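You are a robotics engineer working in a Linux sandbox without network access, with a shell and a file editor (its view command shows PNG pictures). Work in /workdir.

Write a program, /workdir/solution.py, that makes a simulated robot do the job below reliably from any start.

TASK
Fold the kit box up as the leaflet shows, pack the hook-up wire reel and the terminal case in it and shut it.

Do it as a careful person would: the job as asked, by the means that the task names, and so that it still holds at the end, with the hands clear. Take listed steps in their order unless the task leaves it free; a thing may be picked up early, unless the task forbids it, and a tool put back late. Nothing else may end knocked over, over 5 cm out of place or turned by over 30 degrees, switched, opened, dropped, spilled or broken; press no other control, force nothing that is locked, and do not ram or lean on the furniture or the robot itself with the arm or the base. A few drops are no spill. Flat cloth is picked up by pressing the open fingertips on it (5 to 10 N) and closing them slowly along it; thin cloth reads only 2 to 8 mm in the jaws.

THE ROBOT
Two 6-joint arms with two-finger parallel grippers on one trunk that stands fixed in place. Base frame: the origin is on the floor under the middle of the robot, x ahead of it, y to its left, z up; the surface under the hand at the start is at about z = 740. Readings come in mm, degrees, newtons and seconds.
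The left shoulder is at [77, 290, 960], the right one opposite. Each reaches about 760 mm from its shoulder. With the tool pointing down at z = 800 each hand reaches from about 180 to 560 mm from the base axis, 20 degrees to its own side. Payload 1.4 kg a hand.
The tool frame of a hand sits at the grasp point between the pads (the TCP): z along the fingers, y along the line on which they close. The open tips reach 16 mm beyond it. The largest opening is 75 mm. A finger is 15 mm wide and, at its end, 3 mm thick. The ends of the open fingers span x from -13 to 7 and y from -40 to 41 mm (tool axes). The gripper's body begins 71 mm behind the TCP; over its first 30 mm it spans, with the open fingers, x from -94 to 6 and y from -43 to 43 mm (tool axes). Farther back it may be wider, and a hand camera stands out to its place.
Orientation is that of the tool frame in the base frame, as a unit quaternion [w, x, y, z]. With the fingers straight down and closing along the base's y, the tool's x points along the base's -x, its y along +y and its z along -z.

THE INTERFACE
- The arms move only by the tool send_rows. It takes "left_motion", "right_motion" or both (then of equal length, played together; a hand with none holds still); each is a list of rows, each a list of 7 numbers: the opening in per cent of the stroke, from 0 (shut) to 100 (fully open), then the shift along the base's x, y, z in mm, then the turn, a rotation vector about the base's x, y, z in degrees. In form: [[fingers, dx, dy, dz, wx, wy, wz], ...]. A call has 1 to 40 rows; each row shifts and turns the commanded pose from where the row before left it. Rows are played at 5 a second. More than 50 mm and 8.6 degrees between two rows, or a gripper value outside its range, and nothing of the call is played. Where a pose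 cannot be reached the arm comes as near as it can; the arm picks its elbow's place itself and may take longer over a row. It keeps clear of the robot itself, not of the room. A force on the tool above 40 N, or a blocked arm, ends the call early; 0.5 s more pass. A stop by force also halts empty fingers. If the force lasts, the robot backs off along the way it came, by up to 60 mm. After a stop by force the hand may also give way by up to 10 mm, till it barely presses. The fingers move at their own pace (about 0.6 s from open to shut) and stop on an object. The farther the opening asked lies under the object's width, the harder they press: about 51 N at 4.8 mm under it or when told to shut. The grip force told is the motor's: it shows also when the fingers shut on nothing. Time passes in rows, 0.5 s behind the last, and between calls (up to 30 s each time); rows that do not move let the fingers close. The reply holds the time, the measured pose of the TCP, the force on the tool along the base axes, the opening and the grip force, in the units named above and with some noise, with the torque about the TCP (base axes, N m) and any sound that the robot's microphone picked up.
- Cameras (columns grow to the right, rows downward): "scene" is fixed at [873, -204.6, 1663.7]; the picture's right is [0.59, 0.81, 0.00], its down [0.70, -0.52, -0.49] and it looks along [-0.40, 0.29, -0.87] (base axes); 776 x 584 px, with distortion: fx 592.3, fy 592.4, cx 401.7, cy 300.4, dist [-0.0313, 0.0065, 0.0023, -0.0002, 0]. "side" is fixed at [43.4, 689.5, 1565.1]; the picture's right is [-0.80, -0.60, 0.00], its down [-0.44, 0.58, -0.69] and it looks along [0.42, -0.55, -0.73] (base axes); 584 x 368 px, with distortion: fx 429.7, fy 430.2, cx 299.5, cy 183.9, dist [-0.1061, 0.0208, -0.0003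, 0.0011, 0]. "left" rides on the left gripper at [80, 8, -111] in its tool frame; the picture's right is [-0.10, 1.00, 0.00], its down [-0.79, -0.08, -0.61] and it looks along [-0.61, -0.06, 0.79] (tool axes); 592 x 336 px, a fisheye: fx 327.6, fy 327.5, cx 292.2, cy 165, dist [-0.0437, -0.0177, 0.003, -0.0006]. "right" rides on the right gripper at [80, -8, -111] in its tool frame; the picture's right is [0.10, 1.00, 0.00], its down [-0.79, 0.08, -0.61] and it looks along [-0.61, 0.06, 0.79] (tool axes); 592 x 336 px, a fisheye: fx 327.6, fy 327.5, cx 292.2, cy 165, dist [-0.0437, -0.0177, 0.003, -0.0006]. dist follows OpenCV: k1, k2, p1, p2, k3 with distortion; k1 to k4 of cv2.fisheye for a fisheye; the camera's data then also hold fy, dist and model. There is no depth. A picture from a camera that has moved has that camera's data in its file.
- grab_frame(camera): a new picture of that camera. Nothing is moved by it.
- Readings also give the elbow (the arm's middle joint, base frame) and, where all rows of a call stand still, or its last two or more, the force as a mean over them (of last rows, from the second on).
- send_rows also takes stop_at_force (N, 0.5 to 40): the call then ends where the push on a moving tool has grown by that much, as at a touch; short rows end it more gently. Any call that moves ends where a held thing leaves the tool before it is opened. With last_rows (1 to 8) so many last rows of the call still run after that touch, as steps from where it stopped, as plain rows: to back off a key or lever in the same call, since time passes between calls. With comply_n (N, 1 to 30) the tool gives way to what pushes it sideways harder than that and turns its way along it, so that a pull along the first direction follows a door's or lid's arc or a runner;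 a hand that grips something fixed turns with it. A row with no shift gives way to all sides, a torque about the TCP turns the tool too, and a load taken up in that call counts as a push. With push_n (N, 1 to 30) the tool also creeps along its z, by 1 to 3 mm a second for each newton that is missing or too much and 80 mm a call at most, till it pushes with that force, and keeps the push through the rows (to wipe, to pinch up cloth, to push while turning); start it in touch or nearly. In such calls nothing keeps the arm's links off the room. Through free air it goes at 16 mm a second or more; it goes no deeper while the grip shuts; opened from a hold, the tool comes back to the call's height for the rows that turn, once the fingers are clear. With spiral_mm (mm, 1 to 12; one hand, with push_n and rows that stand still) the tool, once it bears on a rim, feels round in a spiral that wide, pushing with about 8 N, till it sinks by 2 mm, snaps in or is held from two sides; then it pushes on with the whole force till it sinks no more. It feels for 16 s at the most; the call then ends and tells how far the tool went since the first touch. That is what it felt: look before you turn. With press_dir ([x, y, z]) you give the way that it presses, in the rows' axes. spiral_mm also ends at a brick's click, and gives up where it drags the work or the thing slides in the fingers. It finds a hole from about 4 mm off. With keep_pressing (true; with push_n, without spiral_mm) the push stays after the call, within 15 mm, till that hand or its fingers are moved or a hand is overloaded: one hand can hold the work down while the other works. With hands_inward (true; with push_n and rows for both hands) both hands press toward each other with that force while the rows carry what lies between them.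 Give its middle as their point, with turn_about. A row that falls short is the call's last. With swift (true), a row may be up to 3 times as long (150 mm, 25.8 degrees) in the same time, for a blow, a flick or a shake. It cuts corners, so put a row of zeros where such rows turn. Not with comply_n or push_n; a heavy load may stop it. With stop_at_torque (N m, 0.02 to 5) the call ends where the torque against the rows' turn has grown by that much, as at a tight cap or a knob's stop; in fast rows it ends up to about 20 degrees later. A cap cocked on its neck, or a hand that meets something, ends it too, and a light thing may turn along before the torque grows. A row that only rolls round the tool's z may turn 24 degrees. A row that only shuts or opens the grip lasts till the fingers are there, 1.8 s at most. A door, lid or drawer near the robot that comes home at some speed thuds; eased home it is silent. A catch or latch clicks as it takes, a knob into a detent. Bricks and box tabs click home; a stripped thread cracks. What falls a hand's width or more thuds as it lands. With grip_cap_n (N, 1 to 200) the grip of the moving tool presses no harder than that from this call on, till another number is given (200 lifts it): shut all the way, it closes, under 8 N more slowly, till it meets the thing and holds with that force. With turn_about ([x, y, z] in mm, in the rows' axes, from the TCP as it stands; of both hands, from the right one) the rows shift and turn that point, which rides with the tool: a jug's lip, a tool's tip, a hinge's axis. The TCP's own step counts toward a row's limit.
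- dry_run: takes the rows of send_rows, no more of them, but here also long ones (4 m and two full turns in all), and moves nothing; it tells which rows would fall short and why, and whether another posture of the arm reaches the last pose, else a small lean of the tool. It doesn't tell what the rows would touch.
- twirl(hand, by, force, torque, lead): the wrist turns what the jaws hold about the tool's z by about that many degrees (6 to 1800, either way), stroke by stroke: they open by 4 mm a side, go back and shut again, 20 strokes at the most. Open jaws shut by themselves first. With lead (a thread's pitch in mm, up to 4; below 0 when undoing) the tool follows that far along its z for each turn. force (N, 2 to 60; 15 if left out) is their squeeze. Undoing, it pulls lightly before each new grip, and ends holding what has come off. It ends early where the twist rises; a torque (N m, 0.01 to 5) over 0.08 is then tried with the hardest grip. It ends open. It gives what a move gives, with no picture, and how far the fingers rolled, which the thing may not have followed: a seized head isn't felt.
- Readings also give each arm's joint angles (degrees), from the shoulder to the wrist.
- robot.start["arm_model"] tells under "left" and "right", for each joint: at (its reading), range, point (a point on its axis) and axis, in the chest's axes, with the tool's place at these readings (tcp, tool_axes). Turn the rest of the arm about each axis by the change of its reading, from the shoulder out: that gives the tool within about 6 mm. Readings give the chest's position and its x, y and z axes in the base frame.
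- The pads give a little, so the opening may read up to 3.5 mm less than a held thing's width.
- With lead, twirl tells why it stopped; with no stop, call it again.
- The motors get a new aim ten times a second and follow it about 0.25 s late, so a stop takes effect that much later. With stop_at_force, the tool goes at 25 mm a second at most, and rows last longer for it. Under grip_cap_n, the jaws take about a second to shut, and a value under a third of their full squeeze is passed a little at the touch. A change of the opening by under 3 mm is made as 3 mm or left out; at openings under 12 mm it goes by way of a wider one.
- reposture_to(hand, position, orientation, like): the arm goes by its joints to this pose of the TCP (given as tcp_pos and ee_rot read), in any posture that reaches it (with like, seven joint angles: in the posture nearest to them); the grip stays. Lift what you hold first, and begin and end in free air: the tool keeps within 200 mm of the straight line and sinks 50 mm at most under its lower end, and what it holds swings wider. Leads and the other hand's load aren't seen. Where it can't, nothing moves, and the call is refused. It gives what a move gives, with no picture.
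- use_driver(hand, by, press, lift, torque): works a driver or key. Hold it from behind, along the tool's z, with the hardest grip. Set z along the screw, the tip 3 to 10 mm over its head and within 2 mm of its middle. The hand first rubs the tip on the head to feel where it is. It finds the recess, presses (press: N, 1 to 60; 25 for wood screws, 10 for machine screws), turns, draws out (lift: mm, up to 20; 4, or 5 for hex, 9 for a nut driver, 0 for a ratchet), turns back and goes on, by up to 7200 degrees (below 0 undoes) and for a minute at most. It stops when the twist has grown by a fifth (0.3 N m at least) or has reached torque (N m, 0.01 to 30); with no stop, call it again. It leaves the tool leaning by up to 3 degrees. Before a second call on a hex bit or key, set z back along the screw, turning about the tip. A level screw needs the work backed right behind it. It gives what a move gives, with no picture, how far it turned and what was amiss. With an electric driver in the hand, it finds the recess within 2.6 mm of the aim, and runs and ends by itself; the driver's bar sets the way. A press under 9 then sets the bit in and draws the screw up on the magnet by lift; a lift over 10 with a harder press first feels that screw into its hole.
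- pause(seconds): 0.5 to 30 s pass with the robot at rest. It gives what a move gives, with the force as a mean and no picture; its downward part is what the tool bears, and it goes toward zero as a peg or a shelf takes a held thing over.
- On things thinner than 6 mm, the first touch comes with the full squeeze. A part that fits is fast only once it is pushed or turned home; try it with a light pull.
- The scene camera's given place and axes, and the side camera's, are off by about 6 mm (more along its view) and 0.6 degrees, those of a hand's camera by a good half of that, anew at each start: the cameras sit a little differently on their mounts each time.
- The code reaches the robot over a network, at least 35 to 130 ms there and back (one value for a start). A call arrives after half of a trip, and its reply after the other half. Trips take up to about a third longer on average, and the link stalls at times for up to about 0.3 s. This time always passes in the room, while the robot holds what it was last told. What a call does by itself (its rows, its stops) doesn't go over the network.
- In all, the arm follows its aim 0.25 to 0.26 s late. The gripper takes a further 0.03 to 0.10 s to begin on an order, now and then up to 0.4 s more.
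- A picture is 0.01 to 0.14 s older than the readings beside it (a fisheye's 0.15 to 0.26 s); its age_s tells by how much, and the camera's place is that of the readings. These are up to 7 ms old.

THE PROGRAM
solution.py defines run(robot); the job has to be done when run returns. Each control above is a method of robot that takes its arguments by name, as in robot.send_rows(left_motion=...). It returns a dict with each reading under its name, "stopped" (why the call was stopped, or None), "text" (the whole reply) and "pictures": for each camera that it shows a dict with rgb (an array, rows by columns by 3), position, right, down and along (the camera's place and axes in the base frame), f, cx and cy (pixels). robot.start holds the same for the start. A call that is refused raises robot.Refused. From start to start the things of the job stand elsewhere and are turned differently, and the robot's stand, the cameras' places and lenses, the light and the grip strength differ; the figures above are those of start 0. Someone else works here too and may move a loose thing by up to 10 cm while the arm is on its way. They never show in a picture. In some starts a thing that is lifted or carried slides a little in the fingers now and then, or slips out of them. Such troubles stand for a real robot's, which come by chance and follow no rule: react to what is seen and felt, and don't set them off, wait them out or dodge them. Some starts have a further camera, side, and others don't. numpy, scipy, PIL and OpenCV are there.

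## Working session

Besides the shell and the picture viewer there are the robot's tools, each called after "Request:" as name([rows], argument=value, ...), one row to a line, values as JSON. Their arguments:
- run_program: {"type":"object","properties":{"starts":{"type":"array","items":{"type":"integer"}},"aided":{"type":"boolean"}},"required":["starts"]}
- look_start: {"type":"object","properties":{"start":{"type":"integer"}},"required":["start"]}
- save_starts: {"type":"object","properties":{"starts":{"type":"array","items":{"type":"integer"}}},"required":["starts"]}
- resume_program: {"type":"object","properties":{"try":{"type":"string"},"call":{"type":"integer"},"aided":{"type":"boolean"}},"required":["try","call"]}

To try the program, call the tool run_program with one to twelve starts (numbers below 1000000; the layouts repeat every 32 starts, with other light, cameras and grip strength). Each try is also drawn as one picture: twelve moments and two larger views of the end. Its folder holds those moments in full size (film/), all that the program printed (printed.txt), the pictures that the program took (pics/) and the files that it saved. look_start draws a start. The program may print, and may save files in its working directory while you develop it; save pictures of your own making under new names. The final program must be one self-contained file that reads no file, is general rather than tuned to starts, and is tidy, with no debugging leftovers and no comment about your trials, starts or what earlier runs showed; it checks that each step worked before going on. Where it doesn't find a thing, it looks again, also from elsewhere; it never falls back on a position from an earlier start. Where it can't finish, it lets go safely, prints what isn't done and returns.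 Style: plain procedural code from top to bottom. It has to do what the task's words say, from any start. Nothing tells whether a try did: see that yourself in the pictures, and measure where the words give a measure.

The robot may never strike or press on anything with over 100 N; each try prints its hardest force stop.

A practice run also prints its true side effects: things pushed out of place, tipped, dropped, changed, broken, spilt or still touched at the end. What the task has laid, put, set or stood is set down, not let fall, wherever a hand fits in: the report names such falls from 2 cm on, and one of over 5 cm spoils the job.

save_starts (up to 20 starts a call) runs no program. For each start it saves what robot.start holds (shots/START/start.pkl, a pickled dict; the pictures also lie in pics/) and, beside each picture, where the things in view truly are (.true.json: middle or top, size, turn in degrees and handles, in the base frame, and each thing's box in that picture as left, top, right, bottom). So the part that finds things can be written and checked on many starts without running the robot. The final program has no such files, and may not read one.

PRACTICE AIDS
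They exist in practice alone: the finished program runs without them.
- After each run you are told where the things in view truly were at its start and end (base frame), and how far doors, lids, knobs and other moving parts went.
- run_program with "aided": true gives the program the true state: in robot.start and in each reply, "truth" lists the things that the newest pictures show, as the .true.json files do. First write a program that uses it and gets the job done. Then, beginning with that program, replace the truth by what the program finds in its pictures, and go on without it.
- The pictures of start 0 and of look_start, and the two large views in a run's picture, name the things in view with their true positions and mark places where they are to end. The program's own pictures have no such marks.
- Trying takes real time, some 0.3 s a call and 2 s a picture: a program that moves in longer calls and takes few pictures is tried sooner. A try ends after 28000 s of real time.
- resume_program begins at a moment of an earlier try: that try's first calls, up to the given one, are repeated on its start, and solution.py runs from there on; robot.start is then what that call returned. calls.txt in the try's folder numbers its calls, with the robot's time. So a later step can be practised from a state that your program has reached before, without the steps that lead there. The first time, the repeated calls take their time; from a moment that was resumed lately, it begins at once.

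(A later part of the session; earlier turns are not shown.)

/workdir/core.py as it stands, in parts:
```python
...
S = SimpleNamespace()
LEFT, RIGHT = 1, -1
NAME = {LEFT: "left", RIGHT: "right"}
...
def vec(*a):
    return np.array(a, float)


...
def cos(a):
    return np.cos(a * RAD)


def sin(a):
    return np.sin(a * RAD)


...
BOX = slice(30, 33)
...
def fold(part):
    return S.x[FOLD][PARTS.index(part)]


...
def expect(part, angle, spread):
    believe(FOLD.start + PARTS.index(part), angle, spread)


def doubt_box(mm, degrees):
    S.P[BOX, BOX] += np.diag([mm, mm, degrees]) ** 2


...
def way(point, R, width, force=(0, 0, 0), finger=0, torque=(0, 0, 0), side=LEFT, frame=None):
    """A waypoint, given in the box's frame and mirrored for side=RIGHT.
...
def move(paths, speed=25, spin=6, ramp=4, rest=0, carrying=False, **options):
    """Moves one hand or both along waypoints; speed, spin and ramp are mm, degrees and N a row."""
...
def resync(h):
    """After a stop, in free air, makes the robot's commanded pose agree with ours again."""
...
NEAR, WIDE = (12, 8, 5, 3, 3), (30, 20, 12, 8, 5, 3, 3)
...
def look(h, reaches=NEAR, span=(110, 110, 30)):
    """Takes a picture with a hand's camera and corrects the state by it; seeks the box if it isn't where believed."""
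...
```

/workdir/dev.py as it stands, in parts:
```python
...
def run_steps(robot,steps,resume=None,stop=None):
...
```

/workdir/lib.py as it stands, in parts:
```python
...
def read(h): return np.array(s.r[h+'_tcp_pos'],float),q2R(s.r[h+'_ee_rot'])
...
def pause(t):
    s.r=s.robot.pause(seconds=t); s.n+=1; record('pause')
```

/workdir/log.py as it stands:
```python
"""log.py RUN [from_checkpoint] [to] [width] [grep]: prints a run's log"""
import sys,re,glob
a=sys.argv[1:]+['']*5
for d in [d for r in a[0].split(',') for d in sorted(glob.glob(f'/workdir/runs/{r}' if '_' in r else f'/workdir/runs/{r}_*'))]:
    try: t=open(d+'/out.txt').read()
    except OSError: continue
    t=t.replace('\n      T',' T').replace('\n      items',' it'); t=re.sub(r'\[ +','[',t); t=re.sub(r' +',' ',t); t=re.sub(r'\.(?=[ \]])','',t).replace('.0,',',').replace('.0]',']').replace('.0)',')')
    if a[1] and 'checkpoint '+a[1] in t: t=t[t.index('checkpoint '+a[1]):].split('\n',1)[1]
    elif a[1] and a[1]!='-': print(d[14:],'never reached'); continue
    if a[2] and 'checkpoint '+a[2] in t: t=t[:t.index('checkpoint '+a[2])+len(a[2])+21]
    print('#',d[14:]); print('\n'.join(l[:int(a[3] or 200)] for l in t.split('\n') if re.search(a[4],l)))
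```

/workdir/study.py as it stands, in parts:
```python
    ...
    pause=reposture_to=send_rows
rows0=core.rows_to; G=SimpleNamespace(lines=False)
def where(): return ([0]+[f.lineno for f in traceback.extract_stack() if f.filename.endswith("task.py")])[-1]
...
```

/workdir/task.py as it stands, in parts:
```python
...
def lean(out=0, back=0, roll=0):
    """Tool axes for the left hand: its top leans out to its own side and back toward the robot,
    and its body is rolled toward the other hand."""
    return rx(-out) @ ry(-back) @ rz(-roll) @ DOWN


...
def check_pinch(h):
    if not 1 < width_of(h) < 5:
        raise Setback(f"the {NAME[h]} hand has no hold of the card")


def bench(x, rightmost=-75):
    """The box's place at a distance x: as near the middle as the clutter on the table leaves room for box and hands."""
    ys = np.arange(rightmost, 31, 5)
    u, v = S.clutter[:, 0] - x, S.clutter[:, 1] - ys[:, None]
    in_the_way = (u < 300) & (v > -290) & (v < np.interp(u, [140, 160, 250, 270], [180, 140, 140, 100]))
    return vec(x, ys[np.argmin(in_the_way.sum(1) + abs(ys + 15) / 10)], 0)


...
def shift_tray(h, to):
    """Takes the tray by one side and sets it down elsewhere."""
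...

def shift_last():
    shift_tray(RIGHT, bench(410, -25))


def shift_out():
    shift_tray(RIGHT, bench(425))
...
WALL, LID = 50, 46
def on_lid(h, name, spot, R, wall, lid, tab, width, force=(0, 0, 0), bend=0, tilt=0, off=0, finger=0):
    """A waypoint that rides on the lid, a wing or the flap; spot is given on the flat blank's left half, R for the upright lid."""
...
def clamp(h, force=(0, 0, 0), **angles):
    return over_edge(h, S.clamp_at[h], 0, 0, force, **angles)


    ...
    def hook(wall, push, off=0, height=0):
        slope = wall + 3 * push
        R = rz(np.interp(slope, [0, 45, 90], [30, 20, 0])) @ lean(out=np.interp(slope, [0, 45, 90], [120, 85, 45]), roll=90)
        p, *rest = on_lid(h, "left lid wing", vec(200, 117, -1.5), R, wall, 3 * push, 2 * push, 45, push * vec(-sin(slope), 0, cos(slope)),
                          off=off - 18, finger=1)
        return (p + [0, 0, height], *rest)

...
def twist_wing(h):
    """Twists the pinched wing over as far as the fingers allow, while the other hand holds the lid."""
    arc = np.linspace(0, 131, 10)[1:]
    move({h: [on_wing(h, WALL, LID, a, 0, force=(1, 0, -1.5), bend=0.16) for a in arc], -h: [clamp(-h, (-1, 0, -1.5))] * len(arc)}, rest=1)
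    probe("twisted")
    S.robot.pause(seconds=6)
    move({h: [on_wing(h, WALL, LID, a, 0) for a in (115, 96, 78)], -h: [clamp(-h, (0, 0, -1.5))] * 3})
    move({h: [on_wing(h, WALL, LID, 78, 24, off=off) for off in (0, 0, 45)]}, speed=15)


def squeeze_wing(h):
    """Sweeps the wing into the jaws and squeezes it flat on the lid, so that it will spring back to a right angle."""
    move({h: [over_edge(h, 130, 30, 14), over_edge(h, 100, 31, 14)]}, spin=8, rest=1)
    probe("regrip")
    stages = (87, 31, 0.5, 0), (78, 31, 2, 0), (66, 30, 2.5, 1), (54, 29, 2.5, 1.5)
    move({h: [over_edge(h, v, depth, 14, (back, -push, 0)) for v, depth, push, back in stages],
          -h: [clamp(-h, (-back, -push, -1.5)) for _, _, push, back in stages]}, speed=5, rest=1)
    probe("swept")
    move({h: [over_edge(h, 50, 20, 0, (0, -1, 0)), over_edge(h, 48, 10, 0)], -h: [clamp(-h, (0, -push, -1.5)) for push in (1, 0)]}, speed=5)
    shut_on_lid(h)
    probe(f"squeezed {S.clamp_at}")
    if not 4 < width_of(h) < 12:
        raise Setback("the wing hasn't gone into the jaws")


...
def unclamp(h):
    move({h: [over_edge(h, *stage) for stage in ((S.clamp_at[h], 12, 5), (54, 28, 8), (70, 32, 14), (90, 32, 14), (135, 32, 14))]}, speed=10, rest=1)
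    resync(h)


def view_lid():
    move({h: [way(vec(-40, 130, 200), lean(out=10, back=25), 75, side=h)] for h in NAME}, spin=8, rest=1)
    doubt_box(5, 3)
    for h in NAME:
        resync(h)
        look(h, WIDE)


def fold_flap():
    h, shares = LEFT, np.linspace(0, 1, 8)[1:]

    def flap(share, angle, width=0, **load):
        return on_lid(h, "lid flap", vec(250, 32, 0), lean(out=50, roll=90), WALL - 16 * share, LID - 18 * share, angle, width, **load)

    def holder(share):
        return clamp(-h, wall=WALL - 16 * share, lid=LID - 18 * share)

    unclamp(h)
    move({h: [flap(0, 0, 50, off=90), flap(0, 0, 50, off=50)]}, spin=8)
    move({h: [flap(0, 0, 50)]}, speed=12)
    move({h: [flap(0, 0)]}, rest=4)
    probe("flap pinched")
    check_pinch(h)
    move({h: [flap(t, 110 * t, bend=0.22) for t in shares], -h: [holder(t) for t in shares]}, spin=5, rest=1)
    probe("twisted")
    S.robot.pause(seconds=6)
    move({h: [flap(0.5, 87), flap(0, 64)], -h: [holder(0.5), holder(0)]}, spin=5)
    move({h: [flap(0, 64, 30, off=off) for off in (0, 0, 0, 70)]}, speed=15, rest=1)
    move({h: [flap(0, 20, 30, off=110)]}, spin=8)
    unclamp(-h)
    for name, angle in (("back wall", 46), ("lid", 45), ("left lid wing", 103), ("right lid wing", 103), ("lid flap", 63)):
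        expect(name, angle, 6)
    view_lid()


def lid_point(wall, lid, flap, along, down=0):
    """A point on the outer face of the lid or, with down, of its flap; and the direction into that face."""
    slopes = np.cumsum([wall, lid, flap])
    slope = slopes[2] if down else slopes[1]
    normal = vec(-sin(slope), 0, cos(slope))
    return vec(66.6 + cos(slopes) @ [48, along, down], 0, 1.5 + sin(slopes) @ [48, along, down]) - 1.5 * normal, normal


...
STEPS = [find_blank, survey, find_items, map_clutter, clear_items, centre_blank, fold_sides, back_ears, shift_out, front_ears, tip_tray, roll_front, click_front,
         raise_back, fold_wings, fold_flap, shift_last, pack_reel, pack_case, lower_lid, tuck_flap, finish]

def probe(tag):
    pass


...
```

```bash
cd /workdir && python3 - <<'E'
s=open('task.py').read()
a=s.index("def view_lid"); b=s.index("def lid_point")
s=s[:a]+'''def view_lid():
    move({h: [way(vec(-40, 130, 200), lean(out=10, back=25), 75, side=h)] for h in NAME}, spin=8, rest=1)
    doubt_box(6, 3)
    for name in ("back wall", "lid", "lid flap"):
        expect(name, fold(name), 8)
    for h in NAME:
        resync(h)
        look(h, WIDE)


def fold_flap():
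    """Leans the lid back and twists its flap forward; on the way back the box is set where it is to be packed and shut."""
    h = LEFT

    def flap(angle, width=0, tilt=0, **load):
        return on_lid(h, "lid flap", vec(250, 12, 0), lean(out=40, roll=90), WALL - tilt, LID, angle, width, **load)

    def swing(to, tilts, angles, torque):
        start, paths = S.x[BOX].copy(), {h: [], -h: []}
        for t in np.linspace(0, 1, 8)[1:]:
            S.x[BOX], tilt = start + (to - start) * t, np.interp(t, [0, 1], tilts)
            prop = 12 * torque * vec(sin(WALL + LID - tilt), 0, -cos(WALL + LID - tilt))
            paths[h].append(flap(np.interp(t, [0, 1], angles), 0, tilt, bend=torque, force=prop))
            paths[-h].append(clamp(-h, -prop, wall=WALL - tilt))
        move(paths, spin=5, rest=1)

    unclamp(h)
    move({h: [flap(0, 50, off=100), flap(0, 50, off=50)]}, spin=8)
    move({h: [flap(0, 50)]}, speed=12)
    move({h: [flap(0)]}, rest=4)
    probe("flap pinched")
    check_pinch(h)
    swing(vec(320, bench(405, -25)[1], -3), (0, 40), (0, 117), 0.22)
    probe("twisted")
    S.robot.pause(seconds=6)
    swing(bench(405, -25), (40, 0), (117, 68), 0)
    move({h: [flap(68, 30, off=off) for off in (0, 0, 0, 70)]}, speed=15, rest=1)
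    move({h: [flap(20, 30, off=110)]}, spin=8)
    probe("flap free")
    unclamp(-h)
    for name, angle in (("back wall", 42), ("lid", 46), ("left lid wing", 103), ("right lid wing", 103), ("lid flap", 66)):
        expect(name, angle, 3)
    view_lid()


'''+s[b:]
s=s.replace('''def shift_last():
    shift_tray(RIGHT, bench(410, -25))


''','').replace("shift_last, ","")
s=s.replace("force=(1, 0, -1.5), bend=0.16) for a in arc], -h: [clamp(-h, (-1, 0, -1.5))]","force=(1, 0, 0), bend=0.16) for a in arc], -h: [clamp(-h, (-1, 0, 0))]")
s=s.replace("-h: [clamp(-h, (0, 0, -1.5))] * 3","-h: [clamp(-h)] * 3").replace("clamp(-h, (-back, -push, -1.5))","clamp(-h, (-back, -push, 0))").replace("clamp(-h, (0, -push, -1.5))","clamp(-h, (0, -push, 0))")
open('task.py','w').write(s)
E
sed -i 's/G.lines=False/G.lines=False/; s/G=SimpleNamespace(lines=False)/G=SimpleNamespace(lines=len(sys.argv)>3)/' study.py; timeout 300 python3 study.py "[0,18,5]"
```

```text
0 -15.0 -15.0 [] fold_flap:lim(2, 'l', 4) lower_lid:plat43
18 -70.0 -70.0 [] survey:ext(-496, 'l') back_ears:stand3 raise_back:stand14 fold_flap:lim(10, 'l', 4)
5 -15.0 -15.0 [] fold_flap:lim(4, 'l', 4)
```

```bash
cd /workdir && sed -i 's/swing(vec(320, bench(405, -25)\[1\], -3), (0, 40), (0, 117), 0.22)/swing(vec(320, -40, -3), (0, 42), (0, 116), 0.22)/; s/swing(bench(405, -25), (40, 0), (117, 68), 0)/swing(bench(408, -25), (42, 0), (116, 68), 0)/' task.py && timeout 300 python3 study.py "[0,18]"; cat > solution.py <<'E'
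import sys; sys.path.insert(0,'/workdir')
from dev import *
import task
hook(task)
def run(robot):
    run_steps(robot,task.STEPS,resume=('057_start18','fold_wings'))
E
```

```text
0 -15.0 -15.0 [] fold_flap:lim(9, 'l', 4)
18 -70.0 -70.0 [] survey:ext(-496, 'l') back_ears:stand3 raise_back:stand14
```

Request:
resume_program(try="057_start18", call=305, aided=true)

```text
start 18: the program ran to its end; ended at 717 s after 83 calls; force stops 0; side effects: none; picture: runs/058_start18/film.png
truly, at the start (base frame, mm): kit box middle [414.0, -38.0, 741.0], turned -103.0 degrees; hook-up wire reel middle [304.0, -292.0, 749.0], turned -126.0 degrees; kit box inside top [416.0, -38.0, 743.0], turned -103.0 degrees; terminal case middle [326.0, 179.0, 749.0], turned -86.0 degrees; kit box right side middle [391.0, -141.0, 741.0], turned to -0.0 degrees (shut 90.0, open 0.0); kit box right front ear middle [301.0, -121.0, 741.0], turned to -0.0 degrees (shut 90.0, open 0.0); yellow plug middle [377.0, 584.0, 746.0], turned -90.0 degrees; kit box right back ear middle [479.0, -161.0, 741.0], turned to 0.0 degrees (shut 90.0, open 0.0); yellow plug middle [377.0, 632.0, 746.0], turned -90.0 degrees; yellow patch lead middle [270.0, 608.0, 742.0]; kit box front wall middle [325.0, -18.0, 741.0], turned to -0.0 degrees (shut 90.0, open 0.0); kit box wall top middle [299.0, -12.0, 741.0], turned to -0.0 degrees (shut 90.0, open 0.0); kit box inner wall middle [272.0, -6.0, 741.0], turned to 0.0 degrees (shut 90.0, open 0.0); kit box back wall middle [502.0, -58.0, 741.0], turned to -0.0 degrees (shut 90.0, open 0.0); black plug middle [307.0, 696.0, 746.0], turned -90.0 degrees; kit box right lid wing middle [568.0, -170.0, 741.0], turned to 0.0 degrees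 (shut 90.0, open 0.0)
truly, at the end (base frame, mm): kit box middle [391.0, -4.0, 741.0], turned -102.0 degrees; hook-up wire reel middle [381.0, -32.0, 752.0], turned -102.0 degrees; kit box inside top [393.0, -4.0, 743.0], turned -102.0 degrees; terminal case middle [394.0, 28.0, 752.0], turned -101.0 degrees; kit box right side middle [374.0, -84.0, 766.0], turned to 89.7 degrees (shut 90.0, open 0.0); kit box right lid wing middle [381.0, -76.0, 769.0], turned to 103.2 degrees (shut 90.0, open 0.0); kit box left side middle [407.0, 76.0, 766.0], turned to 90.4 degrees (shut 90.0, open 0.0); kit box left lid wing middle [411.0, 67.0, 769.0], turned to 100.7 degrees (shut 90.0, open 0.0); kit box wall top middle [329.0, 9.0, 789.0], turned to 91.5 degrees (shut 90.0, open 0.0); kit box front wall middle [325.0, 9.0, 766.0], turned to 89.4 degrees (shut 90.0, open 0.0); kit box right back ear middle [442.0, -70.0, 766.0], turned to 89.4 degrees (shut 90.0, open 0.0); kit box inner wall middle [332.0, 8.0, 766.0], turned to 87.7 degrees (shut 90.0, open 0.0); kit box lid flap middle [337.0, 7.0, 765.0], turned to 84.8 degrees (shut 90.0, open 0.0); kit box leaflet middle [606.0, 305.0, 873.0], turned -99.0 degrees; kit box lid middle [398.0, -5.0, 787.0], turned to 94.9 degrees (shut 90.0, open 0.0); yellow plug middle [377.0, 584.0, 746.0], turned -90.0 degrees
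truly, parts that move: kit box right side turns from 90 (shut) to 0 (open) degrees: -0 at the start, -0 to 89.7 on the way, 89.7 at the end; kit box right front ear turns from 90 (shut) to 0 (open) degrees: -0 at the start, -0 to 89.6 on the way, 89.6 at the end; kit box right back ear turns from 90 (shut) to 0 (open) degrees: 0 at the start, 0 to 90.3 on the way, 89.4 at the end; kit box front wall turns from 90 (shut) to 0 (open) degrees: -0 at the start, -0 to 89.7 on the way, 89.4 at the end; kit box wall top turns from 90 (shut) to 0 (open) degrees: -0 at the start, -0 to 91.8 on the way, 91.5 at the end; kit box inner wall turns from 90 (shut) to 0 (open) degrees: 0 at the start, 0 to 87.7 on the way, 87.7 at the end; kit box back wall turns from 90 (shut) to 0 (open) degrees: -0 at the start, -0 to 90.5 on the way, 87.6 at the end; kit box right lid wing turns from 90 (shut) to 0 (open) degrees: 0 at the start, -4.7 to 172 on the way, 103.2 at the end
```

```bash
cd /workdir; cat > last.sh <<'E'
#!/bin/bash
python3 /workdir/log.py $(ls /workdir/runs | tail -1) - "" 999 | sed -E 's/(ls|rs|lfe|rfe|fw|wt|iw|lbe|rbe)=[-0-9]+~[0-9]+\/[-0-9.?]+ ?//g; s/np.float64//g; s/(\.[0-9])[0-9]{4,}/\1/g' | cut -c1-${1:-250}
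E
./last.sh
```

```text
# 058_start18
[310] flap pinched l: tip[85.9 13.3 172.1] lag[2.7 1.3 -0.9] F[-1.5 2.2 0.3] w2.2 r: tip[88.4 -47.1 110.5] lag[-1.5 0.9 0.7] F[0 -0.6 1.1] w4.7 T bw=38.1 fw=89.4 iw=87.5 lbe=86.5 llw=100.8 ls=90.5 l=57.7 rbe=85.4 rlw=172.0 rs=89.4 wt=91.7 box=(357, -
[312] twisted l: tip[172.1 10 110.6] lag[-2.1 -2 0.7] F[-4 3.2 2.7] w2.2 r: tip[162.9 -50.9 70.1] lag[6.5 -2.9 3.7] F[3.8 -2.4 0.3] w4.3 T bw=33.4 l=54.4 lf=114.0 box=(330, -31, 777, -6, 32)
[317] flap free r: tip[88.9 -49.3 110.5] lag[-1 -1.3 0.7] F[1.4 -0.2 0.1] w4.3 T bw=36.4 l=58.6 lf=66.8 box=(393, -10, 743, -3, 1)
[322] look l 98/174 off0.04 box [404.2 -6 -2.5] err [10.2 3 1.5] bw=44~2/39.7 l=42~3/46.1 llw=102~1/100.7 rlw=103~2/103.6 lf=66~8/66.7
[323] look r 49/189 off0.01 box [405.4 -5.8 -2.9] err [11.4 3.2 1.1] bw=42~1/39.7 l=44~1/46.1 llw=102~1/100.7 rlw=104~1/103.6 lf=66~8/66.7
== checkpoint fold_flap call 323 t=622.7 cpu=1 it [([289, -319, 749], -43, 0), ([326, 179, 749], 4, 0)]
[326] hook-up wire reel [297.1 -317.1 -42 ] it [([289, -319, 749], -43, 0), ([326, 179, 749], 4, 0)]
[328] hook-up wire reel [296.2 -317.6 -42.2]
[337] packed r: tip[-5.1 -31.7 114.7] lag[-0.1 0.3 -0.8] F[-0.2 0.4 -1.3] w67.7 T bw=39.7 l=46.0 rlw=103.5 box=(394, -9, 741, -4, 0)
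== checkpoint pack_reel call 338 t=644.9 cpu=2 it [([388, -38, 752], -4, 0), ([326, 179, 749], 4, 0)]
[341] terminal case [332.4 184.2 3.3] it [([388, -38, 752], -4, 0), ([326, 179, 749], 4, 0)]
[343] terminal case [332 183.8 3.3]
[352] packed l: tip[-5.9 33.4 112.7] lag[-0.9 1.4 -2.8] F[-0.1 -1 -0.5] w56.2 T 
== checkpoint pack_case call 353 t=668.5 cpu=3
[356] (72, (44.1), 2, 0, 40) l: tip[-71 -10.3 27.2] lag[-0.5 -0.3 -2.8] F[-2.7 1.5 -0.8] w0.0 r: tip[73.5 -10.8 60.1] lag[-3.7 -0.3 -2.7] F[0.6 -0.4 0.2] w52.6 T bw=80.0 lbe=89.0 l=44.5 rbe=88.9 box=(399, -8, 741, -7, 0)
[358] (88, (46.1), 3, 0, 46) l: tip[-70.3 -10 27.1] lag[0.2 -0 -2.9] F[-4.3 0.8 -0.1] w0.0 r: tip[58.3 -10.3 63.5] lag[1.2 0.2 -0.8] F[5 0.1 -2 ] w59.0 T bw=90.5 lbe=90.0 l=49.8 rbe=90.0 box=(400, -8, 743, -7, 1)
[360] (87, 56, 2, 0.9, 54) l: tip[-69.9 -10 27.1] lag[0.6 -0 -2.9] F[-3.6 0.3 0.3] w0.0 r: tip[52.3 -11.2 60.3] lag[0.3 -0.7 -4 ] F[4.3 -0.6 1.5] w66.2 T l=60.2 box=(400, -8, 741, -7, 0)
[362] (85, 66, 0.5, 1.2, 56) l: tip[-69.7 -10.3 27.3] lag[0.8 -0.3 -2.7] F[-1 0.5 1.9] w0.0 r: tip[49.1 -12.3 57.9] lag[-1.1 -1.8 -3.9] F[2.6 -0.2 -0.7] w66.2 T l=67.3 box=(400, -9, 741, -8, 0)
[366] look l 49/83 off0.03 box [405 -4.7 -7.1] err [5 4.3 0.9] bw=88~2/90.4 l=69~2/67.8 llw=102~1/100.7 rlw=104~1/103.4 lf=66~1/66.6
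[367] look r 28/56 off0.00 box [405.8 -5.7 -7.3] err [5.8 3.3 0.7] bw=88~2/90.4 l=69~2/67.8 llw=102~1/100.7 rlw=104~1/103.4 lf=66~1/66.6
== checkpoint lower_lid call 367 t=686.6 cpu=3
[369] ((76.0), (68.8), 2) l: tip[-64.7 9 75.2] lag[-0.2 1 -4.6] F[-1.9 0.7 0.5] w0.0 r: tip[51.1 -11.5 55.9] lag[-2.8 -1 -2.4] F[3.8 -0.3 0.6] w58.3 T bw=87.2 l=72.2 lf=80.3 rfe=89.6 box=(396, -9, 741, -9, 0)
[371] (90, (68.5), 3.8) l: tip[-56.4 8.6 75.7] lag[3.3 0.6 -0.7] F[-3.6 1.6 1.1] w0.0 r: tip[49.2 -11.5 56 ] lag[-4.8 -1 -2.5] F[3.7 -0.8 0.9] w58.3 T bw=85.2 lbe=89.3 l=74.3 lf=102.1 rbe=89.2 box=(393, -7, 741, -10, 0)
[373] (104, (68.5), 5.3) l: tip[-49.6 8.1 74.5] lag[4.6 0.1 0.8] F[-5.3 1.6 1.7] w0.0 r: tip[49.4 -11.5 56.6] lag[-4.6 -1 -1.9] F[5.4 -1.4 0.9] w58.7 T lf=121.8 box=(393, -6, 741, -10, 0)
[375] (104, (75.5), 5.3) l: tip[-50.6 9 58.3] lag[5.6 1 -0.3] F[-3.5 0.2 1.5] w0.0 r: tip[45.5 -10.6 53.7] lag[-7.1 -0.1 -2.4] F[5.1 -0.9 2.6] w58.3 T bw=86.1 l=79.3 lf=127.1 box=(392, -5, 741, -11, 0)
[377] off l: tip[-82.2 9 61.9] lag[0.6 1 0.2] F[1.4 -0.1 0.9] w0.0 r: tip[42 -15.5 45.4] lag[-7.9 -5 -8.4] F[0.1 0.2 1.9] w58.3 T bw=87.3 l=90.5 lf=88.7 box=(391, -4, 741, -12, 0)
[379] pressed l: tip[-82.4 9 61.9] lag[0.4 1 0.2] F[0.3 -0.3 -1.2] w0.0 r: tip[40.6 -16.7 42.6] lag[-6.8 -6.2 -7.3] F[-1.1 -1.4 6.5] w58.3 T bw=88.5 l=94.6 lf=85.2 rbe=90.3
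[385] look l 22/36 off0.05 box [408.7 -6.6 -11.7] err [17.7 -2.6 0.3] bw=88~8/? l=91~8/94.9 llw=89~3/100.7 rlw=90~4/103.2 lf=90~8/84.8
[386] look r 26/49 off0.02 box [409.3 -6.8 -10.9] err [18.3 -2.8 1.1] bw=92~7/87.6 l=90~8/94.9 llw=89~3/100.7 rlw=90~4/103.2 lf=90~8/84.8
== checkpoint tuck_flap call 386 t=714.5 cpu=4
[387] end T rbe=89.4
== checkpoint finish call 388 t=717.3 cpu=4
```

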